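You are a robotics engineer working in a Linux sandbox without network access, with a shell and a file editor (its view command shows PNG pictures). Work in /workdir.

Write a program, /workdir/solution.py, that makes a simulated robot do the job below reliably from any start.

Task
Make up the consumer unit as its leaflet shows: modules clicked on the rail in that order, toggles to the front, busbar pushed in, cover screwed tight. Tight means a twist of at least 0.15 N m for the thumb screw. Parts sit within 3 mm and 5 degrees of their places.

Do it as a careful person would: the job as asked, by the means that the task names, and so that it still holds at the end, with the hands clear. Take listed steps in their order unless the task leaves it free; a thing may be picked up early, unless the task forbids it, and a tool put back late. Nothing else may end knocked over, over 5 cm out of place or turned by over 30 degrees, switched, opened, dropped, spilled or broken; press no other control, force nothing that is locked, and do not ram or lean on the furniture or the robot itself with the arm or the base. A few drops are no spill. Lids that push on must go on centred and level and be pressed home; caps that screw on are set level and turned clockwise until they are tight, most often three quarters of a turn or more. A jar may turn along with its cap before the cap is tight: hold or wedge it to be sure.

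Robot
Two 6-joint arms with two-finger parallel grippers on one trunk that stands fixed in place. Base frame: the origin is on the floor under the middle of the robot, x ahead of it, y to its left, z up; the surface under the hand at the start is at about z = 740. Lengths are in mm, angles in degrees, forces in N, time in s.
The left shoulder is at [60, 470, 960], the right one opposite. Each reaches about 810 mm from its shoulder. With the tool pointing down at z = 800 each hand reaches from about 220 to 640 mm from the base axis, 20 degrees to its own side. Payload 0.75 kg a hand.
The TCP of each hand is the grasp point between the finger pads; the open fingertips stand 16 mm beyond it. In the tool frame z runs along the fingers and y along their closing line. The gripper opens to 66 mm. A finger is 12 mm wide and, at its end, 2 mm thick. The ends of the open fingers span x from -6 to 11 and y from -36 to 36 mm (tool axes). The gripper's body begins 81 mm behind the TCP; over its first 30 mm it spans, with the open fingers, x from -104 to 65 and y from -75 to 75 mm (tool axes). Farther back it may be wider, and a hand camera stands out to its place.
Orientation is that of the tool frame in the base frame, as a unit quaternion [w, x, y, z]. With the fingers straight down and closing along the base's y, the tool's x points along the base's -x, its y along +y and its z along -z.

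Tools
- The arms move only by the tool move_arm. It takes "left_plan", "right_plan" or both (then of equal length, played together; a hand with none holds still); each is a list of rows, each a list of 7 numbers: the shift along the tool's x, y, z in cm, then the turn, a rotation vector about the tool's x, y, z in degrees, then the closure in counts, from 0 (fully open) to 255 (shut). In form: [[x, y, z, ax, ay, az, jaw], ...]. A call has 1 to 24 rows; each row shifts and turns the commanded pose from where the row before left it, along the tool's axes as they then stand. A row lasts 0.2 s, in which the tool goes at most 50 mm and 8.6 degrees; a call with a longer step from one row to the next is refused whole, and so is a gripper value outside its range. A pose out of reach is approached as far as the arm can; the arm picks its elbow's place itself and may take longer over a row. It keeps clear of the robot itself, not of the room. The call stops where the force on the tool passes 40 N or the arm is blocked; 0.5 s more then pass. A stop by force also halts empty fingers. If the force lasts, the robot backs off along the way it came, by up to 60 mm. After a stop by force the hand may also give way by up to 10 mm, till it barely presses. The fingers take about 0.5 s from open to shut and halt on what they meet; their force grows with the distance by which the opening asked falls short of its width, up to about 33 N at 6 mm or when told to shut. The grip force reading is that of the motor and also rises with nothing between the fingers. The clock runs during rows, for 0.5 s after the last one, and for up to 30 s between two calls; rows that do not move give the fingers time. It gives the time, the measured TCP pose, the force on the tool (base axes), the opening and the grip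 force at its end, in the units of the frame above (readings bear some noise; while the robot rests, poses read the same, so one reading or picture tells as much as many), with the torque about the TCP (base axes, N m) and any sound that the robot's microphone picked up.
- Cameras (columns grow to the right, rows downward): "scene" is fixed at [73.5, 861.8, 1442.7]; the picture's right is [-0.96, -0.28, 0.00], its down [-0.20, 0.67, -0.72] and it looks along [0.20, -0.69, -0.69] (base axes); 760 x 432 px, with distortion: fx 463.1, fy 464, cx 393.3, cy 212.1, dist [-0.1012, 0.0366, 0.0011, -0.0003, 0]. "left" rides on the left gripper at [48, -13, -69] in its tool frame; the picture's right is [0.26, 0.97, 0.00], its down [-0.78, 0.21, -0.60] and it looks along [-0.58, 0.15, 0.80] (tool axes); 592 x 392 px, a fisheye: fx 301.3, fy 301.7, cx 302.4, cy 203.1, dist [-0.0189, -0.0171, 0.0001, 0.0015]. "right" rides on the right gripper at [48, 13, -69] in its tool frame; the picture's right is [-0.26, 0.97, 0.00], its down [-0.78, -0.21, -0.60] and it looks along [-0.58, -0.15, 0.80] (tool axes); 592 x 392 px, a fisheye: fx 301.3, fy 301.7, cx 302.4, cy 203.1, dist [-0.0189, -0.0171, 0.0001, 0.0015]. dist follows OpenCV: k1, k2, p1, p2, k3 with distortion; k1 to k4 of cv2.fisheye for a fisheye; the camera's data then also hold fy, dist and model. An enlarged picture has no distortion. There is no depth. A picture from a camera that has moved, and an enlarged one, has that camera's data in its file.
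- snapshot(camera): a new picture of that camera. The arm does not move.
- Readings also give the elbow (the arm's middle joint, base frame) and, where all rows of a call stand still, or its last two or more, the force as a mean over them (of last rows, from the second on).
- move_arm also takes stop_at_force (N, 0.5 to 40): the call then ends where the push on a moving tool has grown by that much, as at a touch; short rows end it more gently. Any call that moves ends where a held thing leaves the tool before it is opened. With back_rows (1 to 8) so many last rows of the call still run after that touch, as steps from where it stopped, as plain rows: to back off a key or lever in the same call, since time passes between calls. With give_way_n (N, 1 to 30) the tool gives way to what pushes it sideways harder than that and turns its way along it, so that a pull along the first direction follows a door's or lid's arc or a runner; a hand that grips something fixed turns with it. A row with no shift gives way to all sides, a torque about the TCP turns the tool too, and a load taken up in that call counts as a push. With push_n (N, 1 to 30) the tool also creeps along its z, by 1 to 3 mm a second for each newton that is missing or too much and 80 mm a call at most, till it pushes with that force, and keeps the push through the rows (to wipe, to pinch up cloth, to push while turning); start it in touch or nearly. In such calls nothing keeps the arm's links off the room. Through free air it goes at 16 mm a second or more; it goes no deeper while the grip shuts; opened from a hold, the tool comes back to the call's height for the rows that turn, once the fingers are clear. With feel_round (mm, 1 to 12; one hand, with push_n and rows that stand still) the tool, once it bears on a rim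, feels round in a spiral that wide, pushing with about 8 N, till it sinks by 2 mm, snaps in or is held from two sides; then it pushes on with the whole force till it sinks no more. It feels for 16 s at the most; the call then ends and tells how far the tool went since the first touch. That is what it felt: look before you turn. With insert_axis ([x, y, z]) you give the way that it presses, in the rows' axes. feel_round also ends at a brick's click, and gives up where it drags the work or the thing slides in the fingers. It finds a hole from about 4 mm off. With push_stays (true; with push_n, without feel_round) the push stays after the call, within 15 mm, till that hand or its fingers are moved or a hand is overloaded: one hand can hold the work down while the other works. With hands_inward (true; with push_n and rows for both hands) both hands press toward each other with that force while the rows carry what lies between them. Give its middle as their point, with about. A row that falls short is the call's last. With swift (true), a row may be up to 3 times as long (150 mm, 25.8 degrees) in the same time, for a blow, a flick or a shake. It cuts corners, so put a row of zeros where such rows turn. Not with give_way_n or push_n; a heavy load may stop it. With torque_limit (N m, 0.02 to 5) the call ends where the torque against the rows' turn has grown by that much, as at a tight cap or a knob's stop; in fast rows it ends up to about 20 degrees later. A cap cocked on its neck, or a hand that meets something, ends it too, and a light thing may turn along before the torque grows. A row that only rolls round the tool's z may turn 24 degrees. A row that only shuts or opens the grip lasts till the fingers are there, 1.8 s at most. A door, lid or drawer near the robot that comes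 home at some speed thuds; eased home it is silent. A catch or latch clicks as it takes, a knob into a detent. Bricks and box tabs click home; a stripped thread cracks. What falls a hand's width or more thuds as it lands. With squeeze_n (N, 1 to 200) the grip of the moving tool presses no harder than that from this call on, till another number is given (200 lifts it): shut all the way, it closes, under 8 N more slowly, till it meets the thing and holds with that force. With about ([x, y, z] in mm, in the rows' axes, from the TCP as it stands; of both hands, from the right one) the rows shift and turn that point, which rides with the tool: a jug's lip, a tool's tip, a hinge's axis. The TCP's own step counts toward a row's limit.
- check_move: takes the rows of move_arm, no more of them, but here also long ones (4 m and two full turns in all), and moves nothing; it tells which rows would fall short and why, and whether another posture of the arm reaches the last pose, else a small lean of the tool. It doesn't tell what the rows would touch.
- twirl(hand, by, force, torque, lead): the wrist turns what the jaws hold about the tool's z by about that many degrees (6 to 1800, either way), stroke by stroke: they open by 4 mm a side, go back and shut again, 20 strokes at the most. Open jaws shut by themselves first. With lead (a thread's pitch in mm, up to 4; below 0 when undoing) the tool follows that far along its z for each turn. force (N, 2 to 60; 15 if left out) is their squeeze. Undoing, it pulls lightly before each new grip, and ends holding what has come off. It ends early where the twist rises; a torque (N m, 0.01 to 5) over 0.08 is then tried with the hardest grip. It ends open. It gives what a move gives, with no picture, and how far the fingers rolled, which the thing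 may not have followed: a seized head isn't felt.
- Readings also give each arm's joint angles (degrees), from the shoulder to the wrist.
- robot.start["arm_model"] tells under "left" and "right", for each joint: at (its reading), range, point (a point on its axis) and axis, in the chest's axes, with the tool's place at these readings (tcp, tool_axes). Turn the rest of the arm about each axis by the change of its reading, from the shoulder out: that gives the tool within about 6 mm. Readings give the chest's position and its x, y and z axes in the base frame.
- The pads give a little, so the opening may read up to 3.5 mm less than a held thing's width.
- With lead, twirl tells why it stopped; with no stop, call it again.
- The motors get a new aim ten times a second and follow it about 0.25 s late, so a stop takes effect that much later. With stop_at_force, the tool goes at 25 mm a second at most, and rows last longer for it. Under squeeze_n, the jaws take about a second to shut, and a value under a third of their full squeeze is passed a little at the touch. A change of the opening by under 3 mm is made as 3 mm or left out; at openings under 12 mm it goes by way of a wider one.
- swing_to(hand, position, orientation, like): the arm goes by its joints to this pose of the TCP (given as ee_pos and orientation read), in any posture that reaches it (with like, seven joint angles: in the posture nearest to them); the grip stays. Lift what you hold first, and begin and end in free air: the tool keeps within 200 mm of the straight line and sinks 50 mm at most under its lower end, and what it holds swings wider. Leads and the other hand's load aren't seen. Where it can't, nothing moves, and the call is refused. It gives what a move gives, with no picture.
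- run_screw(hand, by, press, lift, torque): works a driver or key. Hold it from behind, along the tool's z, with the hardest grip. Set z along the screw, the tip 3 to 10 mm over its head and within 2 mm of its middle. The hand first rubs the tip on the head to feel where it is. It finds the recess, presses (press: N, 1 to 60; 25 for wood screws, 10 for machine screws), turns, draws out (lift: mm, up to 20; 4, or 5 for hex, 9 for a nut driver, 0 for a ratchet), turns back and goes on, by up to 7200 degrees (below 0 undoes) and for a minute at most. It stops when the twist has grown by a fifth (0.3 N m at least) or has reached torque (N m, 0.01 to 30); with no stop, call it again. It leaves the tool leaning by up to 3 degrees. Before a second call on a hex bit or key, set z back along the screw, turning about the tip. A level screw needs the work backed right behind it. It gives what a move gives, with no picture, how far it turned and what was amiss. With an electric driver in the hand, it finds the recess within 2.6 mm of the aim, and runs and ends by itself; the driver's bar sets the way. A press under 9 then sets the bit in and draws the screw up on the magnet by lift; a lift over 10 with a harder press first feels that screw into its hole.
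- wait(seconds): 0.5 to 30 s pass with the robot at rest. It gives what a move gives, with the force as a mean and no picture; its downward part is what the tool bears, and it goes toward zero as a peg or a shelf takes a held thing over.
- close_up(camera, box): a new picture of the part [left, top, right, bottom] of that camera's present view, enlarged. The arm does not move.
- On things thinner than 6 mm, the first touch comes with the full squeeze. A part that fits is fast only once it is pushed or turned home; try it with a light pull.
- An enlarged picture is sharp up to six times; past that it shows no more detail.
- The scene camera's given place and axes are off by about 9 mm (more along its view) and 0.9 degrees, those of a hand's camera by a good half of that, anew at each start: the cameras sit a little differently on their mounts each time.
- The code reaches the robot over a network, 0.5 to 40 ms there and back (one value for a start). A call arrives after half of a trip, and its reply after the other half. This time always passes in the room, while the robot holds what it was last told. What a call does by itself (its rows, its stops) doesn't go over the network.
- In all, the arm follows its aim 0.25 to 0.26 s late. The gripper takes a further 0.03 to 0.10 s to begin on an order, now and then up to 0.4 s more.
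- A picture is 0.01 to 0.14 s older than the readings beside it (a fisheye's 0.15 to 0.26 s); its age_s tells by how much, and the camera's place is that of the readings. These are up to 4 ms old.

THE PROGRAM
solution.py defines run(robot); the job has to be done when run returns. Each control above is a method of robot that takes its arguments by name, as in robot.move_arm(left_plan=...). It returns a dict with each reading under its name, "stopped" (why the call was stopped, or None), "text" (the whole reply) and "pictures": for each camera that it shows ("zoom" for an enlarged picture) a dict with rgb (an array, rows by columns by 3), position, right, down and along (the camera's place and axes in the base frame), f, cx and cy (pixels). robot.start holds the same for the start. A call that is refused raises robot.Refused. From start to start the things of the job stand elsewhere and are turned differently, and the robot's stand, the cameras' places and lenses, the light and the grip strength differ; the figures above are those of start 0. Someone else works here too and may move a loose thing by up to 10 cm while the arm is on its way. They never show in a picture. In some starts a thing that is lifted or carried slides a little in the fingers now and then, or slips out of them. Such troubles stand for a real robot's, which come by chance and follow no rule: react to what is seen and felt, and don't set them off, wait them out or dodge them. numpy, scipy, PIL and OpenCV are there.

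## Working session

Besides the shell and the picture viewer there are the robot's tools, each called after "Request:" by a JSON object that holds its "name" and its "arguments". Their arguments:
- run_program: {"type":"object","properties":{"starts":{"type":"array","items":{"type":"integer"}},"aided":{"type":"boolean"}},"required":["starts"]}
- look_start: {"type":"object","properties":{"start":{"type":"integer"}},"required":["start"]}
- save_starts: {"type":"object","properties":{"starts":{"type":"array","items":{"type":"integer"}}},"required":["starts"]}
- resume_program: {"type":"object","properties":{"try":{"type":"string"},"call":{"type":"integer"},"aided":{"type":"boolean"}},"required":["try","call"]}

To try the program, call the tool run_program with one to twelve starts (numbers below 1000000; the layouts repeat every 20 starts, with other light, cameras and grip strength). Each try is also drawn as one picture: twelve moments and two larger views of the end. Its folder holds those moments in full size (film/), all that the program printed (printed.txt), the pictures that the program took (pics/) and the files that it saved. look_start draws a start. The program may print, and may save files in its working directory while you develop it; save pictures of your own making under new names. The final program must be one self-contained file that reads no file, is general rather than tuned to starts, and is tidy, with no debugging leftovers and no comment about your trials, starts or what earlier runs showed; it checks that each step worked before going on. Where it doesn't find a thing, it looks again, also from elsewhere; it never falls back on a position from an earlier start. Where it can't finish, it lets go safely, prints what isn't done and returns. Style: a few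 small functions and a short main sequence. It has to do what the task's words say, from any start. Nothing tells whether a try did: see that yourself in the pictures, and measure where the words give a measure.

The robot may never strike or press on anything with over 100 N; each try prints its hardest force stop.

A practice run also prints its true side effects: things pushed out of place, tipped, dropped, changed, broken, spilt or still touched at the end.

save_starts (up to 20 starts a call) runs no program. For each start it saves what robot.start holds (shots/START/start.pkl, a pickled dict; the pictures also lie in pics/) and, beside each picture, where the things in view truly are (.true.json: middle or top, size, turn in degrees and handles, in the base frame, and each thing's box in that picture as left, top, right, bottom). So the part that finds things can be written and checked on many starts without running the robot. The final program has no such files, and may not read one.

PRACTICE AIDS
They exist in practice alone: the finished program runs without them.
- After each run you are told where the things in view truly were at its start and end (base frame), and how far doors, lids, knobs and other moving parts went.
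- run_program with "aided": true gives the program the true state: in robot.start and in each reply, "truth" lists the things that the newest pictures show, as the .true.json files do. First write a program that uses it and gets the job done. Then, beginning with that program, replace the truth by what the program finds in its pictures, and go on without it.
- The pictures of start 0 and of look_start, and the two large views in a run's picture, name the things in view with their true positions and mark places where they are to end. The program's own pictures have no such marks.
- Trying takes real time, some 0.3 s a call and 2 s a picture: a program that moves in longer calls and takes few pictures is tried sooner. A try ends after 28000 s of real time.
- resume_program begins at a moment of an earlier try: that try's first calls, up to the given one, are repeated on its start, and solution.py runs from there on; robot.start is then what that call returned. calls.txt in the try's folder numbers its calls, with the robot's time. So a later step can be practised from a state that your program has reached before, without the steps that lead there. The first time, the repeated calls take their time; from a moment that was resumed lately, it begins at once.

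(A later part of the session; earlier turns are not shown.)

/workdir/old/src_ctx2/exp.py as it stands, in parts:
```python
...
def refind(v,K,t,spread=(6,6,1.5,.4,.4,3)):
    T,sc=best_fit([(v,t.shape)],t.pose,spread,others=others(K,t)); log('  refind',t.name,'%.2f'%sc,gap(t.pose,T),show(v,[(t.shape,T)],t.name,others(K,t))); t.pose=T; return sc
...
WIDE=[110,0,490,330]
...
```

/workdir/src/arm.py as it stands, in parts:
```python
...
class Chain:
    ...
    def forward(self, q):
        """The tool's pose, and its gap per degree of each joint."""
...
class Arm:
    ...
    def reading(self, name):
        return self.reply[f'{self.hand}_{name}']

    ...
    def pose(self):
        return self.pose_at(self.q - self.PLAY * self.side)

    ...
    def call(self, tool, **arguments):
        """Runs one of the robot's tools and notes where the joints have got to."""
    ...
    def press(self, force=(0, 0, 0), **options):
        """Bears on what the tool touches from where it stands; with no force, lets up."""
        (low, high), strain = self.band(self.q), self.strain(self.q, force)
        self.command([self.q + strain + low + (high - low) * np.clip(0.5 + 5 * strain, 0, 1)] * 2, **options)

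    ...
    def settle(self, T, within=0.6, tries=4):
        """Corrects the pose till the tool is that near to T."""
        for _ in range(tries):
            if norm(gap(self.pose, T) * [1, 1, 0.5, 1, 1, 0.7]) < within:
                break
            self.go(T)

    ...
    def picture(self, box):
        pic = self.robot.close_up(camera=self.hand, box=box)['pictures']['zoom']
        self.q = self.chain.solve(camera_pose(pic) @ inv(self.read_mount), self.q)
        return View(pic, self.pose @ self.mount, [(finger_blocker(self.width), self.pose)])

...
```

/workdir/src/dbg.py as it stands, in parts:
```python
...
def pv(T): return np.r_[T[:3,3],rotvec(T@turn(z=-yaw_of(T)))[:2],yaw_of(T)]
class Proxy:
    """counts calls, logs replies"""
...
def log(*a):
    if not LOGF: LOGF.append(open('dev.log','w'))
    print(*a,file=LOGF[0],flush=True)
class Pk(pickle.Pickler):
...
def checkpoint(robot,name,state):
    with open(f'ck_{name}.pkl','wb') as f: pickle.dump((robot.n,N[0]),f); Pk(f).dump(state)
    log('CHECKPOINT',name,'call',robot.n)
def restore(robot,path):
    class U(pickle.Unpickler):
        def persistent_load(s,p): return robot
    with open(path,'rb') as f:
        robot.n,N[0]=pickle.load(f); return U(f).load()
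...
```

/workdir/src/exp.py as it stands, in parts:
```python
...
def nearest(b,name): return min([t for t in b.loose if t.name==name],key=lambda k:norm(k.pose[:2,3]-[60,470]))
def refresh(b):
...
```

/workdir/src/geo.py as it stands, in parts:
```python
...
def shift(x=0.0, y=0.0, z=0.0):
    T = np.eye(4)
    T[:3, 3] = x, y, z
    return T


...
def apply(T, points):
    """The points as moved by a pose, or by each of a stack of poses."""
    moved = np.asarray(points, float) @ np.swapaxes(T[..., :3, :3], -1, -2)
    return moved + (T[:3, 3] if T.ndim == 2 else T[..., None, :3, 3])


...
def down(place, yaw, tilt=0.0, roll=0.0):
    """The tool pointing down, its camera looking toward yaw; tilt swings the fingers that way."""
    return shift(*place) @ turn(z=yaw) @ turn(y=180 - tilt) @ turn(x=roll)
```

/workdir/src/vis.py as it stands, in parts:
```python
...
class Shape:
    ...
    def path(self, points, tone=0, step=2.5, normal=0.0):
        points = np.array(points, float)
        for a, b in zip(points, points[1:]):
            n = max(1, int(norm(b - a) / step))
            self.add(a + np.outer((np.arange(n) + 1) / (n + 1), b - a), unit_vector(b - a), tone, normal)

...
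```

```bash
cd /workdir; ls runs/019_start19 runs/019_start19/film; cat runs/019_start19/printed.txt | tail -40; tail -60 runs/019_start19/dev.log | cut -c1-200; cat shots/19/pics/000_scene.true.json | head -c 3000
```

```text
runs/019_start19:
calls.log
calls.txt
ck_laid.pkl
ck_pushed.pkl
ck_touch.pkl
dev.log
film
film.png
kin.log
ov
pics
printed.txt
solution.py

runs/019_start19/film:
00_320s.png
01_337s.png
02_360s.png
03_380s.png
04_401s.png
05_423s.png
06_423s.png
07_448s.png
08_472s.png
09_498s.png
10_528s.png
11_550s.png
CHECKPOINT laid call 300
  refind unit 0.77 [ 0.3  -0.97  0.06  0.07 -0.25 -0.1 ] 119
  refind busbar 0.77 [-0.29 -0.58 -0.28  0.46  0.24  0.2 ] 120
BAR [ 17.86 -50.83  30.73  -0.13   0.48   0.3 ] tip [ 17.01 -63.27  71.98]
  refind unit 0.79 [ 0.28  0.13  0.33  0.18 -0.08  0.03] 121
  refind busbar 0.78 [ 0.16  0.1  -0.3   0.53  0.55  0.08] 122
BAR [ 17.77 -50.92  30.22  -0.76   0.83   0.35] tip [ 17.28 -65.2   46.7 ]
  refind unit 0.75 [-1.37  1.15  0.17  0.18  0.1  -0.03] 123
  refind busbar 0.75 [-0.84  0.96 -0.93 -0.16 -1.81 -0.08] 124
BAR [ 17.9  -50.44  29.09   1.15   0.48   0.33] tip [ 18.84 -58.78  35.57]
-58 [-4.4, 4.0, 5.4] snap
  refind unit 0.70 [ 0.09 -0.57 -0.06 -0.21 -0.09  0.14] 125
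  refind busbar 0.77 [ 5.85 -0.36  0.13  0.02 -0.8  -0.81] 126
BAR [ 17.72 -44.68  29.27   1.87   0.67  -0.62] tip [ 19.79 -52.92  35.91]
-52 [-5.5, 5.8, 0.8] snap
  refind unit 0.76 [ 0.5   0.49 -0.22  0.04 -0.25 -0.09] 127
  refind busbar 0.82 [ 5.53  0.74 -0.37 -0.5  -0.13  0.49] 128
BAR [ 17.56 -39.49  29.28   1.74   0.15  -0.04] tip [ 16.7  -47.68  35.5 ]
-47 [-6.9, 4.7, 3.8] snap
  refind unit 0.76 [-0.16  0.17  0.26 -0.01  0.1   0.05] 129
  refind busbar 0.89 [ 4.5   0.29  0.59 -1.24  0.22  0.13] 130
BAR [ 17.45 -34.9   29.5    1.61  -1.08   0.05] tip [ 18.02 -43.06  36.28]
-43 [-7.3, 4.4, 2.9] snap
  refind unit 0.77 [ 0.22  0.67 -0.61  0.06  0.18 -0.03] 131
  refind busbar 0.93 [ 2.    0.9  -0.28  0.07  0.23 -0.33] 132
BAR [ 17.22 -33.21  29.73   1.55  -1.08  -0.25] tip [ 19.77 -41.17  34.92]
-40 [-9.6, 0.7, 4.6] snap
CHECKPOINT touch call 315
4 [-8.6, -1.6, -0.5] 
  refind unit 0.76 [ 0.78 -1.67  1.17 -0.09 -0.16 -0.  ] 133
  refind busbar 0.92 [ 0.59 -1.78  0.88 -0.25  0.19  0.03] 134
BAR [ 17.37 -33.32  29.51   1.21  -1.23  -0.21] tip [ 18.05 -40.96  34.23]
8 [-9.5, -3.9, -7.2] 
  refind unit 0.77 [ 0.34  0.16 -0.02 -0.03 -0.06  0.05] 135
  refind busbar 0.93 [0.25 0.24 0.05 0.04 0.21 0.03] 136
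BAR [ 17.29 -33.4   29.6    0.94  -1.16  -0.22] tip [ 17.56 -41.03  34.25]
12 [-9.5, -5.2, -9.2] 
  refind unit 0.78 [ 0.32  0.09 -0.56  0.09  0.04 -0.04] 137
  refind busbar 0.92 [ 0.43  0.22 -0.47  0.02 -0.1  -0.05] 138
BAR [ 17.13 -33.3   29.7    1.07  -1.23  -0.23] tip [ 16.43 -41.    34.25]
16 [-13.1, -4.0, -6.9] 
  refind unit 0.78 [ 0.32 -0.39  0.17 -0.07  0.04  0.03] 139
  refind busbar 0.94 [ 0.26 -0.61  0.02 -0.04  0.16 -0.02] 140
BAR [ 17.37 -33.38  29.51   0.95  -1.19  -0.28] tip [ 15.59 -40.93  34.44]
20 [-13.9, -8.8, -2.6] 
  refind unit 0.79 [ 0.17  1.1  -0.18  0.13 -0.05  0.03] 141
  refind busbar 0.94 [0.21 1.41 0.05 0.04 0.05 0.03] 142
BAR [ 16.98 -33.32  29.81   0.85  -1.28  -0.28] tip [ 13.64 -40.86  34.26]
24 [-13.5, -10.9, -6.6] 
  refind unit 0.79 [ 0.55 -0.49  0.1  -0.03  0.01  0.03] 143
  refind busbar 0.94 [ 0.54 -0.46  0.04 -0.03  0.12 -0.02] 144
BAR [ 16.95 -33.34  29.74   0.74  -1.29  -0.33] tip [  9.72 -40.84  33.62]
28 [-13.9, -11.1, -8.0] 
  refind unit 0.79 [ 0.26 -0.03 -0.02 -0.03 -0.01  0.02] 145
  refind busbar 0.95 [ 0.19 -0.01 -0.12  0.05  0.08  0.01] 146
BAR [ 16.93 -33.41  29.63   0.66  -1.2   -0.33] tip [  6.32 -40.83  33.43]
  refind unit 0.78 [-0.52  0.55 -0.74 -0.02  0.15 -0.13] 147
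  refind busbar 0.92 [-0.56  0.43 -0.53 -1.15 -0.15 -0.07] 148
BAR [ 17.13 -33.49  29.75   0.95  -2.33  -0.27] tip [ 11.61 -58.9   88.85]
CHECKPOINT pushed call 332
{"time_s": 0.0, "things": [{"name": "consumer unit", "centre": [292.0, 330.0, 779.0], "size": [250.0, 190.0, 60.0], "yaw": -90.0, "tilt": 0, "foot_top_z": [749.0, 809.0], "box": [377, 203, 478, 273]}, {"name": "comb busbar", "centre": [442.0, 360.0, 756.0], "size": [130.0, 24.0, 14.0], "yaw": -90.0, "tilt": 0, "foot_top_z": [749.0, 763.0], "box": [355, 219, 380, 250]}, {"name": "unit cover", "centre": [301.0, 615.0, 778.0], "size": [250.0, 190.0, 58.0], "yaw": -90.0, "tilt": 0, "foot_top_z": [749.0, 806.0], "box": [322, 251, 453, 360]}, {"name": "red main switch", "centre": [398.0, 140.0, 785.0], "size": [35.0, 82.0, 73.0], "yaw": -90.0, "tilt": 0, "foot_top_z": [749.0, 821.0], "box": [393, 174, 426, 204]}, {"name": "black trip switch", "centre": [263.0, 90.0, 785.0], "size": [35.0, 82.0, 73.0], "yaw": -90.0, "tilt": 0, "foot_top_z": [749.0, 821.0], "box": [446, 173, 478, 203]}, {"name": "blue breaker", "centre": [399.0, 30.0, 785.0], "size": [17.0, 82.0, 73.0], "yaw": -90.0, "tilt": 0, "foot_top_z": [749.0, 821.0], "box": [406, 160, 434, 187]}, {"name": "yellow breaker", "centre": [399.0, -65.0, 785.0], "size": [17.0, 82.0, 73.0], "yaw": -90.0, "tilt": 0, "foot_top_z": [749.0, 821.0], "box": [413, 149, 441, 174]}, {"name": "blue breaker", "centre": [264.0, -20.0, 785.0], "size": [17.0, 82.0, 73.0], "yaw": -90.0, "tilt": 0, "foot_top_z": [749.0, 821.0], "box": [454, 160, 483, 186]}, {"name": "green breaker", "centre": [398.0, 80.0, 785.0], "size": [17.0, 82.0, 73.0], "yaw": -90.0, "tilt": 0, "foot_top_z": [749.0, 821.0], "box": [400, 167, 430, 194]}, {"name": "yellow breaker", "centre": [263.0, 150.0, 785.0],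 "size": [17.0, 82.0, 73.0], "yaw": -90.0, "tilt": 0, "foot_top_z": [749.0, 821.0], "box": [441, 183, 474, 211]}, {"name": "green breaker", "centre": [264.0, 30.0, 785.0], "size": [17.0, 82.0, 73.0], "yaw": -90.0, "tilt": 0, "foot_top_z": [749.0, 821.0], "box": [451, 166, 480, 193]}, {"name": "blank module", "centre": [399.0, -20.0, 781.0], "size": [17.0, 82.0, 64.0], "yaw": -90.0, "tilt": 0, "foot_top_z": [749.0, 812.0], "box": [410, 156, 438, 180]}, {"name": "thumb screw", "centre": [438.0, 255.0, 765.0], "size": [23.0, 23.0, 28.0], "yaw": -90.0, "tilt": 0, "foot_top_z": [751.0, 779.0], "box": [378, 204, 387, 213]}, {"name": "thumb screw", "centre": [438.0, 202.0, 765.0], "size": [23.0, 23.0, 28.0], "yaw": -90.0, "tilt": 0, "foot_top_z": [751.0, 779.0], "box": [385, 196, 393, 204]}, {"name": "consumer unit kit board", "centre": [322.0, 330.0, 751.0], "size": [840.0, 300.0, 23.0], "yaw": -90.0, "tilt": 0, "foot_top_z": [740.0, 763.0], "box": [284, 166, 493, 371]}, {"name": "consumer unit leaflet", "centre": [650.0, 337.0, 873.0], "size": [420.0, 193.0, 265.0], "yaw": -99.0, "tilt": 0, "foot_top_z": [740.0, 1005.0], "box": [207, 99, 366, 272]}]}
```

View /workdir/start0/pics/000_scene.png

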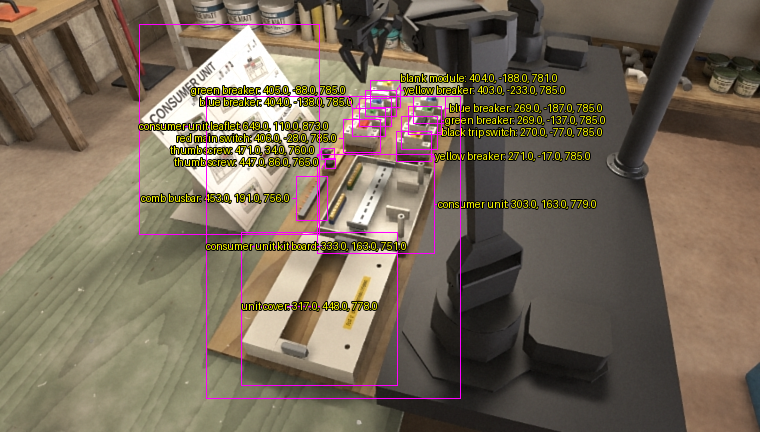

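```bash
cd /workdir; grep -n heard runs/019_start19/calls.log | cut -c1-250; tail -28 runs/019_start19/calls.log | cut -c1-200; grep -n -i "snap\|click" runs/019_start19/calls.txt | tail -5 | cut -c1-200; ls runs/; ls dev tmp
```

```text
285 451.1 move_arm {'left_plan': 1} [435.9, 371.4, 769.9] F [-0.5, 0.4, 6.2] M [-0.15, 0.36, 0.02] w 13.0 30.2 
286 453.4 move_arm {'left_plan': 9} [435.8, 370.1, 870.5] F [0.7, -0.2, -9.4] M [-0.16, -0.33, 0.05] w 13.0 29.7 
288 456.2 move_arm {'left_plan': 11} [238.5, 322.5, 871.8] F [9.4, -5.3, -3.7] M [-0.07, -0.21, -0.11] w 13.0 30.4 
290 460.4 move_arm {'left_plan': 4} [236.8, 321.5, 834.1] F [1.6, -0.6, 6.4] M [0.19, 0.28, 0.02] w 13.0 29.7 
292 465.7 move_arm {'left_plan': 8} [235.8, 322.5, 806.5] F [2.4, 0.4, 7.0] M [0.26, 0.3, -0.05] w 13.0 30.3 
294 469.7 move_arm {'left_plan': 2} [237.1, 322.4, 803.5] F [-6.0, 2.9, 4.6] M [0.27, 0.23, -0.02] w 13.0 29.9 
295 470.7 move_arm {'left_plan': 2} [240.0, 320.0, 804.9] F [-7.4, 3.3, 1.5] M [-0.01, -0.1, -0.06] w 13.0 29.6 
296 472.0 move_arm {'left_plan': 4} [239.4, 320.9, 800.7] F [-0.9, -2.4, 9.1] M [0.38, 0.26, -0.1] w 13.0 30.3 
298 475.7 move_arm {'left_plan': 2} [239.8, 321.2, 800.7] F [-6.4, 2.7, -1.0] M [-0.27, -0.24, 0.07] w 13.0 30.3 
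299 476.6 move_arm {'left_plan': 1} [240.6, 321.0, 800.7] F [1.4, -1.6, 0.6] M [0.27, 0.28, -0.07] w 19.8 0.1 
300 478.3 move_arm {'left_plan': 6} [243.4, 320.9, 855.6] F [-0.7, -1.6, -10.4] M [-0.25, -0.25, 0.06] w 19.8 0.1 
301 483.9 move_arm {'left_plan': 24} [225.1, 314.0, 866.4] F [5.4, -4.9, -4.1] M [0.02, 0.0, -0.01] w 43.8 0.0 
302 487.9 move_arm {'left_plan': 17} [209.9, 309.4, 833.3] F [0.7, 0.1, 7.0] M [0.28, 0.09, 0.14] w 43.8 0.0 
304 492.9 move_arm {'left_plan': 8} [207.5, 309.6, 808.6] F [0.4, -1.0, 6.0] M [0.34, 0.06, 0.18] w 43.8 0.0 
306 498.2 move_arm {'left_plan': 8} [214.1, 308.1, 798.2] F [-4.4, 4.0, 5.4] M [0.34, 0.02, 0.15] w 43.8 0.1 
308 503.0 move_arm {'left_plan': 6} [219.8, 307.0, 798.3] F [-5.5, 5.8, 0.8] M [-0.34, -0.07, -0.16] w 43.8 0.1 
310 508.1 move_arm {'left_plan': 6} [225.4, 309.7, 797.8] F [-6.9, 4.7, 3.8] M [0.31, -0.01, 0.06] w 43.8 0.1 
312 512.6 move_arm {'left_plan': 4} [229.9, 308.8, 798.7] F [-7.3, 4.4, 2.9] M [0.01, -0.01, -0.03] w 43.8 0.0 
314 516.8 move_arm {'left_plan': 4} [232.1, 308.2, 797.0] F [-9.6, 0.7, 4.6] M [0.16, 0.09, -0.07] w 43.8 0.0 
316 520.5 move_arm {'left_plan': 2} [232.4, 308.7, 796.6] F [-8.6, -1.6, -0.5] M [0.15, 0.28, 0.01] w 43.8 0.1 
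318 524.3 move_arm {'left_plan': 2} [232.8, 309.5, 796.8] F [-9.5, -3.9, -7.2] M [-0.06, 0.14, -0.13] w 43.8 0.0 
320 528.3 move_arm {'left_plan': 2} [233.1, 310.5, 797.1] F [-9.5, -5.2, -9.2] M [-0.35, 0.1, -0.21] w 43.8 0.1 
322 532.1 move_arm {'left_plan': 2} [233.7, 311.4, 797.3] F [-13.1, -4.0, -6.9] M [-0.19, 0.12, -0.19] w 43.8 0.0 
324 535.8 move_arm {'left_plan': 2} [234.2, 314.0, 796.8] F [-13.9, -8.8, -2.6] M [0.27, 0.4, 0.12] w 43.8 0.1 
326 539.6 move_arm {'left_plan': 2} [234.5, 317.3, 796.6] F [-13.5, -10.9, -6.6] M [0.34, 0.34, 0.0] w 43.8 0.0 
328 543.1 move_arm {'left_plan': 2} [235.0, 320.5, 796.4] F [-13.9, -11.1, -8.0] M [0.38, 0.34, -0.03] w 43.8 0.1 
330 546.8 move_arm {'left_plan': 2} [230.9, 325.2, 794.7] F [4.3, -3.9, -7.4] M [-0.29, -0.12, -0.1] w 43.8 0.0 
331 549.8 move_arm {'left_plan': 12} [217.0, 314.5, 851.3] F [0.1, -1.1, -11.0] M [-0.29, -0.16, -0.12] w 43.8 0.1 
002_start0
003_start0
004_start0
005_start1
005_start3
005_start4
005_start5
005_start6
005_start7
006_start0
007_start0
008_start13
008_start6
008_start9
009_start0
010_start0
010_start8
011_start10
011_start13
011_start14
011_start15
011_start16
011_start2
011_start8
011_start9
012_start15
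013_start15
013_start4
014_start15
015_start15
016_start15
016_start19
017_start15
017_start16
017_start19
018_start19
019_start19
dev:
__pycache__
brief.sh
geo.py
kin.py
models.py
mont.py
tools.py
tri.py
vis.py
x0.py
x1.py

tmp:
a.png
an1.py
an2.py
an3.py
b.png
bb.py
bb2.py
cov.py
fing.py
fing2.py
fing3.py
kin.py
kin0.pkl
kin8.pkl
m0.png
m1.png
mod.py
mount.pkl
p.py
t.py
unit.py
unitpar.pkl
v.py
vis_new.py
```

```bash
cd /workdir; grep -h -E "lower|press|^ off|TAKE" runs/018_start19/dev.log runs/017_start19/dev.log | cut -c1-150 | tail -90
```

```text
 off [ 4.03 -0.26 26.73 -0.27 -0.18  0.28]
 off [-1.23  0.66  9.44  0.16  0.74  0.14]
 lower [0.4 0. ] [-2.37 -1.15  4.17 -0.15  0.49  0.15] [1.9, -3.1, 10.6]
 lower [0.4 0. ] [-1.18 -0.1   1.7   0.08  0.23  0.2 ] [-1.0, 0.6, 17.0]
 press 8 [-0.04  0.05 -0.3 ] [0.6, -1.9, 16.8] 
 press 12 [-0.24  0.36 -2.22] [-0.5, -1.8, 15.9] snap
 off [-0.74 -0.09  0.04  0.12  0.74  0.72]
TAKE busbar left [438.14 363.31 749.1    0.     0.   -89.56] tool z [-0.  0. -1.] (13.5, 42, 0.0, True) t 441.8
TAKE red left [395.81 142.99 749.1    0.     0.   -89.56] tool z [-0.  0. -1.] (44.8, 62, 0, True) t 29.1
 off [ 7.48  1.22 88.79  0.19 -0.5  -0.63]
 off [ 3.52  3.74 28.13 -0.17 -0.04  0.14]
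 off [-0.25  1.52  8.63 -0.07  0.04  0.08]
 lower (0, 0) [-1.13 -0.79  4.17 -0.09  0.18  0.1 ] [2.3, -0.3, 5.3]
 lower (0, 0) [-1.32 -0.3   0.75 -0.09  0.17 -0.1 ] [0.6, -1.0, 10.8]
 off [ 0.11 -0.3   0.74 -0.11  0.19  0.06]
 press 8 [-1.2  -0.23  0.48 -0.08  0.18 -0.  ] [0.8, -0.7, 13.3] 
 press 12 [-1.5  -0.29  0.35 -0.07  0.18 -0.17] [3.5, -3.9, 18.8] 
 press 16 [-1.63  0.12 -0.49  0.1   0.14 -0.08] [7.1, -2.2, 22.8] snap
 off [-0.3  -0.03 -0.32  0.03 -0.12  0.03]
TAKE black left [261.2   91.96 749.1    0.     0.   -89.56] tool z [-0.  0. -1.] (44.8, 62, 0, True) t 89.6
 off [ 8.66 -2.2  87.76 -0.2  -1.06  0.1 ]
 off [ 1.94  5.43 26.84  0.23  0.24 -0.23]
 off [-0.52  0.32  9.52  0.1  -0.1   0.05]
 lower (0, 0) [-1.41 -0.57  3.66  0.16 -0.    0.19] [2.6, 0.9, 6.3]
 lower (0, 0) [-2.   -1.18 -0.16 -0.1   0.37  0.04] [-9.1, 5.1, 15.4]
 off [-0.27 -0.21  0.81 -0.02  0.22 -0.04]
 press 8 [-1.68  0.91  0.53  0.34  0.63  0.1 ] [6.6, 0.5, 20.4] snap
 off [-0.39  0.14 -0.2   0.27  0.21  0.11]
TAKE blue left [263.03 -18.03 749.1    0.     0.   -89.56] tool z [-0.  0. -1.] (44.8, 62, 0, True) t 119.1
 off [ 6.24 -1.07 89.7   0.02 -0.96 -0.02]
 off [ 1.5   5.42 29.09  0.19 -0.23 -0.03]
 off [-0.76 -0.59  8.32 -0.2   0.29 -0.18]
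 lower (0, 0) [-1.52 -0.52  2.84 -0.14  0.39  0.07] [0.6, -0.3, 5.8]
 lower (0, 0) [-1.7  -0.24  0.72  0.02  0.38  0.07] [-2.0, 3.7, 16.1]
 off [-0.6  -0.09  0.66  0.08  0.26  0.15]
 press 8 [-2.52 -0.02 -0.2   0.23  0.43  0.18] [-0.9, 3.2, 14.6] snap
 off [-0.51  0.18 -0.44  0.28 -0.13  0.17]
TAKE yellow left [260.74 151.96 749.1    0.     0.   -89.56] tool z [-0.  0. -1.] (44.8, 62, 0, True) t 149.5
 off [ 4.32  0.28 90.75 -0.28 -0.04  0.19]
 off [ 4.13  3.8  27.9   0.31 -0.2  -0.34]
 off [-0.22 -0.22  7.2   0.08 -0.06  0.12]
 lower (0, 0) [-1.72 -0.44  2.64  0.2   0.15 -0.16] [6.1, -0.6, 7.2]
 lower (0, 0) [-1.33  0.25  0.92  0.29  0.09  0.2 ] [1.4, 3.7, 12.4]
 off [-0.04  0.21  0.92  0.34  0.08  0.27]
 press 8 [-0.99 -0.03  0.65  0.33  0.23  0.27] [10.1, -4.4, 16.0] 
 press 12 [-2.08 -0.25 -0.34  0.51  0.34  0.16] [11.9, -5.7, 16.5] snap
 off [-0.72  0.53 -0.27  0.68  0.18  0.37]
TAKE blue left [397.65  33.   749.1    0.     0.   -89.56] tool z [-0.  0. -1.] (44.8, 62, 0, True) t 178.2
 off [ 6.88 -1.32 89.56  0.06 -0.39  0.  ]
 off [ 5.47  4.06 27.77  0.64 -0.31 -0.25]
 off [-1.15 -1.27  8.82 -0.08  0.09  0.05]
 lower (0, 0) [-2.3  -1.27  4.01 -0.19  0.22  0.09] [-1.5, -0.5, 5.9]
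 lower (0, 0) [-1.84 -0.54  0.48 -0.18  0.21  0.31] [-1.7, 0.9, 12.2]
 off [-0.66 -0.4   0.81 -0.2   0.21  0.33]
 press 8 [-1.38 -0.33  0.44 -0.24  0.31  0.54] [0.8, -2.1, 11.2] 
 press 12 [-2.71 -0.87  0.1  -0.38  0.61  0.61] [-4.0, -2.0, 13.5] 
 press 16 [-2.81 -0.44 -0.75 -0.21  0.78  0.65] [3.0, -5.3, 14.3] snap
 off [-0.61 -0.12 -0.13  0.14  0.26  0.4 ]
TAKE green left [262.65  31.97 749.1    0.     0.   -89.56] tool z [-0.  0. -1.] (44.8, 62, 0, True) t 211.6
 off [ 7.06 -1.92 89.52 -0.29 -0.89 -0.04]
 off [ 2.98  5.51 26.41  0.33  0.27  0.06]
 off [-0.41  2.22  9.03 -0.16 -0.08 -0.14]
 lower (0, 0) [-1.54 -1.03  3.81  0.07  0.17  0.59] [3.2, -1.0, 5.9]
 lower (0, 0) [-1.09 -0.66  0.7   0.14  0.24  0.11] [-6.0, 6.0, 6.1]
 off [ 0.09 -0.42  1.14  0.23  0.3   0.  ]
 press 8 [-0.68 -0.56  0.53  0.27  0.41 -0.13] [5.1, -4.9, 14.8] 
 press 12 [-1.   -0.03 -0.39  0.51  0.32 -0.1 ] [9.8, -5.1, 19.4] snap
 off [-0.56  0.31  0.01  0.7   0.11  0.72]
TAKE yellow right [398.37 -62.   749.1    0.     0.   -89.56] tool z [-0.  0. -1.] (44.8, 62, 0, True) t 55.1
 lower (0, 0) [ 1.49 -1.05  2.06 -0.1  -0.43  0.13] [-0.9, -0.2, 1.9]
TAKE yellow left [316.45  30.57 750.21  -0.51   0.14   0.57] tool z [-0.   -0.01 -1.  ] (44.8, 62, 0, True) t 249.7
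 off [ 5.01 -0.37 89.42 -0.4  -0.61  0.06]
 off [ 3.32  1.16 28.45 -0.14 -0.16  0.47]
 off [-0.83 -0.54  8.16  0.14  0.45 -0.43]
 lower (0, 0) [-1.79 -0.39  3.3   0.11  0.48 -0.11] [2.9, -2.4, 5.2]
 lower (0, 0) [-1.59 -0.28  0.35  0.19  0.25  0.01] [0.5, 0.0, 17.3]
 off [-0.1  -0.4   0.92  0.13  0.15  0.24]
 press 8 [-1.5   0.04 -0.33  0.21  0.1   0.2 ] [8.0, -4.9, 19.4] snap
 off [-0.45 -0.18 -0.04  0.11  0.09  0.12]
TAKE green left [396.27  82.99 749.1    0.     0.   -89.56] tool z [-0.  0. -1.] (44.8, 62, 0, True) t 321.7
 off [ 6.53 -2.52 88.13  0.13 -0.09 -0.41]
 off [ 3.51  3.57 28.33 -0.15 -0.09  0.16]
 off [-0.63  1.7   9.16 -0.08  0.34  0.17]
 lower (0, 0) [-1.87  1.67  8.01  0.37  0.13  0.02] [4.0, 0.3, 22.7]
 lower (0, 0) [-1.82  2.21  8.09  0.69 -0.05 -0.17] [3.5, 2.0, 24.5]
 lower (0, -1.5) [-1.89  2.46  8.19  0.86 -0.05 -0.15] [2.0, 5.4, 19.4]
 lower (0, 1.5) [-1.3   2.2   8.08  0.71 -0.33 -0.47] [-9.5, 7.2, 16.8]
 lower (-1, -3) [-1.49  2.62  8.26  1.07 -0.47 -0.32] [1.9, 2.0, 16.5]
 lower (-1, 3) [-1.7   1.45  8.14  0.43 -0.37 -0.55] [-11.6, 7.0, 15.5]
 lower (-2, 0) [-1.95  1.64  8.05  0.4  -0.26 -0.48] [-3.6, 3.9, 22.2]
```

```bash
cd /workdir; ls runs/005_start1/pics runs/004_start0/pics | head -40; ls tmp/*.png pics | head -20
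```

```text
runs/004_start0/pics:
000_left.json
000_left.png
000_right.json
000_right.png
000_scene.json
000_scene.png
003_left.json
003_left.png
004_zoom.json
004_zoom.png
005_zoom.json
005_zoom.png
006_zoom.json
006_zoom.png
007_zoom.json
007_zoom.png
008_zoom.json
008_zoom.png
009_zoom.json
009_zoom.png
010_zoom.json
010_zoom.png
011_zoom.json
011_zoom.png
012_zoom.json
012_zoom.png

runs/005_start1/pics:
000_left.json
000_left.png
000_right.json
000_right.png
000_scene.json
000_scene.png
002_left.json
002_left.png
003_zoom.json
003_zoom.png
tmp/a.png
tmp/b.png
tmp/m0.png
tmp/m1.png

pics:
```

```bash
cd /workdir; cat > solution.py <<'EOF'
import sys; sys.path.insert(0,'/workdir/src')
from exp import *
def run(robot):
    robot=Proxy(robot); b=refresh(restore(robot,'/workdir/runs/019_start19/ck_touch.pkl'))
    bar=nearest(b,'busbar'); L=b.left; U=b.unit
    def tip(y,z): return U.pose@shift(18,y,z)@down((0,0,0),-90,-15)@shift(-7.35,0,-16.4)
    def see():
        v=L.picture(WIDE); b.refind(v,U,(3,3,1.5,.3,.3,1),.5); b.refind(v,bar,(3,6,1,1,1,2),.3); log('BAR',pv(inv(U.pose)@bar.pose),'tip',apply(inv(U.pose)@L.pose,[7.35,0,16.4]))
    def tau():
        J=L.chain.forward(L.q)[1]
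        t=(np.array(L.reading('wrist_force'))@J[:3]/np.radians(1000)+np.array(L.reading('ft_torque'))@J[3:])
        log('TAU lead',L.lead,'tau',t,'F',L.reading('wrist_force'),L.sounds)
    L.sounds=''
    def drag():
        L.go(tip(-46,38),tip(-46,50),tip(-29.5,50),tip(-29.5,46),step=4); see()
        L.go(tip(-29.5,43.5),step=2,push=(0,0,-5)); tau(); see()
        L.go(tip(-38,43.5),step=1.5,push=np.array([0,0,-5])-4*U.pose[:3,1]); tau(); see()
        L.go(tip(-38,52),tip(-58,52),tip(-58,36),step=4); L.settle(tip(-58,36),1.5,2); see()
        L.go(tip(-40,36),step=2); see()
    drag()
    for f in (4,8,12,16):
        L.press(f*U.pose[:3,1]); tau()
    L.press(); tau()
    for f in (8,14,20,26,30):
        ax=L.pose[:3,:3].T@U.pose[:3,1]
        try: L.call('move_arm',left_plan=[[0,0,0,0,0,0,L.jaw]]*12,push_n=f,insert_axis=[float(a) for a in ax])
        except robot.Refused as e: log('refused',e); break
        log(f,L.reading('wrist_force'),L.sounds,L.reply['text'][:300]); u=U.pose; see()
        if L.sounds or norm(gap(u,U.pose)[:2])>4: break
    L.lead=np.zeros(6)
    drag()
    L.press(); L.go(tip(-50,38),tip(-55,90),step=10); see(); checkpoint(robot,'pushed',b)
EOF
```

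```text
(no output)
```

Request:
{"name": "resume_program", "arguments": {"try": "019_start19", "call": 315}}

```text
start 19: the program ran to its end; ended at 613 s after 42 calls; force stops 1, the hardest at 40 N; side effects: none; picture: runs/020_start19/film.png
truly, at the start (base frame, mm): consumer unit middle [292.0, 330.0, 779.0], turned -90.0 degrees; comb busbar middle [442.0, 360.0, 756.0], turned -90.0 degrees; unit cover middle [301.0, 615.0, 778.0], turned -90.0 degrees; red main switch middle [398.0, 140.0, 785.0], turned -90.0 degrees; black trip switch middle [263.0, 90.0, 785.0], turned -90.0 degrees; blue breaker middle [399.0, 30.0, 785.0], turned -90.0 degrees; yellow breaker middle [399.0, -65.0, 785.0], turned -90.0 degrees; blue breaker middle [264.0, -20.0, 785.0], turned -90.0 degrees; green breaker middle [398.0, 80.0, 785.0], turned -90.0 degrees; yellow breaker middle [263.0, 150.0, 785.0], turned -90.0 degrees; green breaker middle [264.0, 30.0, 785.0], turned -90.0 degrees; blank module middle [399.0, -20.0, 781.0], turned -90.0 degrees; thumb screw middle [438.0, 255.0, 765.0], turned -90.0 degrees; thumb screw middle [438.0, 202.0, 765.0], turned -90.0 degrees; consumer unit kit board middle [322.0, 330.0, 751.0], turned -90.0 degrees; consumer unit leaflet middle [650.0, 337.0, 873.0], turned -99.0 degrees
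truly, at the end (base frame, mm): consumer unit middle [304.0, 330.0, 779.0], turned -89.0 degrees; comb busbar middle [271.0, 310.0, 786.0], turned -93.0 degrees; unit cover middle [302.0, 615.0, 778.0], turned -90.0 degrees; red main switch middle [317.0, 411.0, 799.0], turned -89.0 degrees; black trip switch middle [318.0, 375.0, 799.0], turned -89.0 degrees; blue breaker middle [319.0, 312.0, 799.0], turned -89.0 degrees; yellow breaker middle [320.0, 276.0, 799.0], turned -89.0 degrees; blue breaker middle [319.0, 348.0, 799.0], turned -89.0 degrees; green breaker middle [320.0, 258.0, 799.0], turned -89.0 degrees; yellow breaker middle [319.0, 330.0, 799.0], turned -89.0 degrees; green breaker middle [319.0, 294.0, 799.0], turned -89.0 degrees; blank module middle [320.0, 240.0, 795.0], turned -89.0 degrees; thumb screw middle [439.0, 255.0, 765.0], turned -90.0 degrees; thumb screw middle [439.0, 202.0, 765.0], turned -90.0 degrees; consumer unit kit board middle [323.0, 330.0, 751.0], turned -90.0 degrees; consumer unit leaflet middle [650.0, 337.0, 873.0], turned -99.0 degrees
```

```bash
cd /workdir; grep -v refind runs/020_start19/dev.log | cut -c1-420; cut -c1-260 runs/020_start19/calls.log
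```

```text
BAR [ 17.25 -33.12  30.06   1.33  -0.91  -0.11] tip [ 16.77 -28.08  47.32]
TAU lead [ 0.33  2.06  0.31 -0.28 -0.82  0.47] tau [-0.04 -5.7   0.02  0.01  1.46  0.02] F [-10.1, 9.1, 31.5] 
BAR [ 17.43 -33.14  29.98   1.14  -0.88   0.03] tip [ 16.91 -28.05  47.11]
TAU lead [ 1.23  1.6   0.85  0.75 -0.4   0.41] tau [-1.29 -6.95 -6.95 -1.3  -0.2  -0.18] F [7.8, 0.4, 27.1] 
BAR [ 18.22 -35.48  30.43   2.11  -1.39   0.13] tip [ 17.95 -30.69  46.98]
BAR [ 17.89 -37.64  29.82   1.93  -0.94  -2.24] tip [ 21.4  -55.96  36.02]
BAR [ 18.13 -33.2   29.65   1.58  -0.75  -0.39] tip [ 21.21 -41.3   36.7 ]
TAU lead [-0.15 -0.78 -0.44 -0.88 -0.14  0.74] tau [ 1.74  2.    2.14  0.57 -0.23 -0.06] F [-7.1, -3.2, -6.4] 
TAU lead [-0.46 -0.8  -0.5  -0.95 -0.11  0.62] tau [ 1.89  2.49  2.36  0.66 -0.66 -0.03] F [-7.2, -3.5, -10.2] 
TAU lead [-0.76 -1.22 -0.6  -0.66 -0.21 -0.18] tau [ 2.56  1.37  0.73  0.92 -1.    0.12] F [-8.3, -7.9, -4.8] 
TAU lead [-0.99 -1.23 -0.77 -1.1  -0.15  0.25] tau [ 3.91  2.56  3.98  1.33 -0.4  -0.01] F [-17.6, -6.4, -5.1] 
TAU lead [-0.03 -0.15 -0.12  0.21  0.22 -0.38] tau [ 1.78 -0.39  0.43  0.62 -0.25  0.1 ] F [-7.9, -3.9, 4.7] 
8 [-13.1, -0.4, 5.5]  t: 555.3
left_ee_pos: [233.6, 308.4, 798.9]
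left_orientation: [0.014, 0.992, -0.016, 0.127]
left_wrist_force: [-13.1, -0.4, 5.5]
left_mean force: [-14.18, -0.68, 5.49]
left_ft_torque: [0.23, 0.23, 0.17]
left_grip_width: 43.8
left_grip_force: 0.1
left_joint angles: [51.6, 0.5, 0.0, 152.5, -32.7, 19.2
BAR [ 17.78 -33.14  29.9    1.53  -0.98  -0.26] tip [ 18.47 -40.96  36.04]
14 [-20.4, 5.0, 3.7]  t: 560.6
left_ee_pos: [234.3, 310.7, 797.4]
left_orientation: [0.011, 0.992, -0.016, 0.122]
left_wrist_force: [-20.4, 5.0, 3.7]
left_mean force: [-20.89, 4.62, 4.81]
left_ft_torque: [-0.01, 0.21, 0.01]
left_grip_width: 43.8
left_grip_force: 0.2
left_joint angles: [50.8, 0.9, 0.0, 152.4, -31.8, 19.1,
BAR [ 18.11 -33.3   29.62   1.25  -0.81  -0.34] tip [ 16.21 -40.89  34.4 ]
20 [-27.5, 6.8, 6.4]  t: 565.9
left_ee_pos: [235.2, 311.3, 795.7]
left_orientation: [0.01, 0.993, -0.016, 0.119]
left_wrist_force: [-27.5, 6.8, 6.4]
left_mean force: [-27.24, 6.24, 5.88]
left_ft_torque: [-0.02, 0.35, 0.06]
left_grip_width: 43.8
left_grip_force: 0.0
left_joint angles: [50.3, 1.4, 0.0, 152.2, -31.0, 19.1, 
BAR [ 18.15 -33.38  29.62   1.1   -0.69  -0.27] tip [ 15.27 -40.81  32.8 ]
26 [-34.0, 7.4, 4.2]  t: 570.9
left_ee_pos: [237.8, 311.5, 794.7]
left_orientation: [0.009, 0.993, -0.015, 0.117]
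left_wrist_force: [-34.0, 7.4, 4.2]
left_mean force: [-33.69, 7.39, 4.91]
left_ft_torque: [-0.27, 0.26, 0.0]
left_grip_width: 43.8
left_grip_force: 0.0
left_joint angles: [49.5, 2.0, 0.0, 151.7, -29.9, 19.1, 
BAR [ 18.01 -33.36  29.68   1.08  -0.75  -0.11] tip [ 14.89 -40.69  31.53]
30 [0.1, -1.7, -0.4]  t: 575.9
left_ee_pos: [245.7, 311.1, 794.2]
left_orientation: [0.007, 0.993, -0.009, 0.114]
left_wrist_force: [0.1, -1.7, -0.4]
left_mean force: [-33.51, 6.93, 5.27]
left_ft_torque: [-0.15, 0.04, 0.08]
left_grip_width: 43.8
left_grip_force: 0.1
left_joint angles: [47.9, 2.8, 0.0, 150.4, -28.2, 19.4,
BAR [ 18.84 -26.07  29.16   1.08  -0.64   0.34] tip [ 15.41 -33.52  30.61]
BAR [ 19.66 -24.6   29.09   1.07  -0.68   0.13] tip [ 17.86 -28.59  45.93]
TAU lead [ 0.31  1.43 -0.17 -0.3  -0.21  0.58] tau [ 0.33 -4.46 -0.58 -0.05  1.01 -0.04] F [-7.5, 4.5, 24.3] 
BAR [ 20.02 -24.51  29.07   1.08  -0.69   0.22] tip [ 17.29 -28.86  45.13]
TAU lead [ 0.47  0.09  0.19  0.67  0.08 -1.33] tau [-0.57 -2.22 -5.1  -0.56 -1.51  0.08] F [9.2, -5.3, 2.2] 
BAR [ 20.6  -29.94  29.7    1.29  -1.08  -3.03] tip [ 17.18 -36.72  44.48]
BAR [ 18.83 -31.    29.71   1.03  -2.13  -4.62] tip [ 18.96 -57.15  35.78]
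BAR [ 18.88 -31.19  29.34   2.16  -2.39  -4.59] tip [ 17.42 -42.4   36.67]
BAR [ 18.86 -29.92  29.12   2.18  -3.19  -4.05] tip [ 17.67 -54.33  88.79]
CHECKPOINT pushed call 357
316 520.9 move_arm {'left_plan': 17} [245.8, 310.3, 809.7] F [-5.5, 0.0, 11.1] M [0.36, 0.08, 0.12] w 43.8 0.1 
318 525.6 move_arm {'left_plan': 6} [245.7, 309.9, 809.4] F [-10.1, 9.1, 31.5] M [-0.18, 0.06, -0.03] w 43.8 0.1 
320 531.1 move_arm {'left_plan': 10} [242.3, 308.5, 809.0] F [7.8, 0.4, 27.1] M [0.5, -0.17, -0.04] w 43.8 0.2 
322 538.1 move_arm {'left_plan': 20} [212.8, 313.0, 797.5] F [-1.2, -1.3, 5.9] M [0.32, 0.02, 0.1] w 43.8 0.0 
323 539.0 move_arm {'left_plan': 2} [213.2, 311.0, 796.3] F [-5.6, 5.1, 5.8] M [0.33, 0.02, 0.13] w 43.8 0.0 
324 540.0 move_arm {'left_plan': 2} [216.9, 305.2, 798.3] F [-1.1, 3.7, 3.3] M [0.11, 0.0, 0.06] w 43.8 0.0 
326 545.5 move_arm {'left_plan': 12} [232.1, 305.5, 799.3] F [-7.5, 3.2, 4.5] M [0.05, 0.02, -0.01] w 43.8 0.1 
328 548.7 move_arm {'left_plan': 2} [232.6, 305.7, 799.5] F [-7.1, -3.2, -6.4] M [0.17, 0.12, -0.02] w 43.8 0.1 
329 549.6 move_arm {'left_plan': 2} [232.8, 305.7, 800.2] F [-7.2, -3.5, -10.2] M [-0.26, 0.05, -0.1] w 43.8 0.1 
330 550.5 move_arm {'left_plan': 2} [233.1, 306.3, 799.9] F [-8.3, -7.9, -4.8] M [0.22, 0.4, 0.17] w 43.8 0.1 
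331 551.4 move_arm {'left_plan': 2} [233.3, 306.7, 799.9] F [-17.6, -6.4, -5.1] M [0.34, 0.27, 0.07] w 43.8 0.1 
332 552.4 move_arm {'left_plan': 2} [232.9, 306.7, 799.5] F [-7.9, -3.9, 4.7] M [0.33, 0.27, 0.18] w 43.8 0.2 
333 555.3 move_arm {'left_plan': 12, 'push_n': 8, 'insert_axis': [0.9672018764886269, -0.0030851900248490298, 0.2539901803601549]} [233.6, 308.4, 798.9] F [-13.1, -0.4, 5.5] M [0.23, 0.23, 0.17] w 43.8 0.1 
335 560.6 move_arm {'left_plan': 12, 'push_n': 14, 'insert_axis': [0.9678592670070578, -0.005601280539779839, 0.2514300398219547]} [234.3, 310.7, 797.4] F [-20.4, 5.0, 3.7] M [-0.01, 0.21, 0.01] w 43.8 0.2 
337 565.9 move_arm {'left_plan': 12, 'push_n': 20, 'insert_axis': [0.9700677542447607, -0.006360420185141501, 0.24275110139727435]} [235.2, 311.3, 795.7] F [-27.5, 6.8, 6.4] M [-0.02, 0.35, 0.06] w 43.8 0.0 
339 570.9 move_arm {'left_plan': 12, 'push_n': 26, 'insert_axis': [0.9720769476330302, -0.005481980608883158, 0.23459828594652885]} [237.8, 311.5, 794.7] F [-34.0, 7.4, 4.2] M [-0.27, 0.26, 0.0] w 43.8 0.0 
341 575.9 move_arm {'left_plan': 12, 'push_n': 30, 'insert_axis': [0.9738492563671305, -0.0047314443863930725, 0.22714585469957707]} [245.7, 311.1, 794.2] F [0.1, -1.7, -0.4] M [-0.15, 0.04, 0.08] w 43.8 0.1 {'stopped': 'stopped in row 9 (left hand): the force
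343 583.4 move_arm {'left_plan': 21} [248.7, 309.7, 809.0] F [-0.3, -1.6, 7.0] M [0.33, 0.12, 0.1] w 43.8 0.0 
345 587.6 move_arm {'left_plan': 4} [248.4, 310.3, 807.4] F [-7.5, 4.5, 24.3] M [0.24, 0.04, 0.02] w 43.8 0.2 
347 593.0 move_arm {'left_plan': 10} [240.0, 310.3, 807.3] F [9.2, -5.3, 2.2] M [-0.11, -0.14, 0.06] w 43.8 0.0 
349 599.8 move_arm {'left_plan': 17} [216.0, 312.6, 797.8] F [-1.2, -2.6, 6.7] M [0.35, 0.05, 0.14] w 43.8 0.0 
350 600.7 move_arm {'left_plan': 2} [217.8, 311.4, 796.5] F [-3.9, 4.6, 5.5] M [0.33, 0.01, 0.12] w 43.8 0.0 
351 601.6 move_arm {'left_plan': 2} [219.8, 307.6, 798.0] F [-0.8, 0.0, -5.6] M [0.11, 0.02, 0.09] w 43.8 0.0 
353 607.2 move_arm {'left_plan': 12} [235.5, 309.3, 799.3] F [-5.9, 5.3, 3.0] M [0.12, -0.02, 0.01] w 43.8 0.0 
355 610.7 move_arm {'left_plan': 2} [236.9, 308.4, 799.9] F [0.2, -2.1, 1.4] M [0.29, 0.1, 0.14] w 43.8 0.0 
356 613.2 move_arm {'left_plan': 10} [223.7, 308.1, 852.1] F [2.3, -0.8, -11.3] M [-0.3, -0.16, -0.1] w 43.8 0.0 
```

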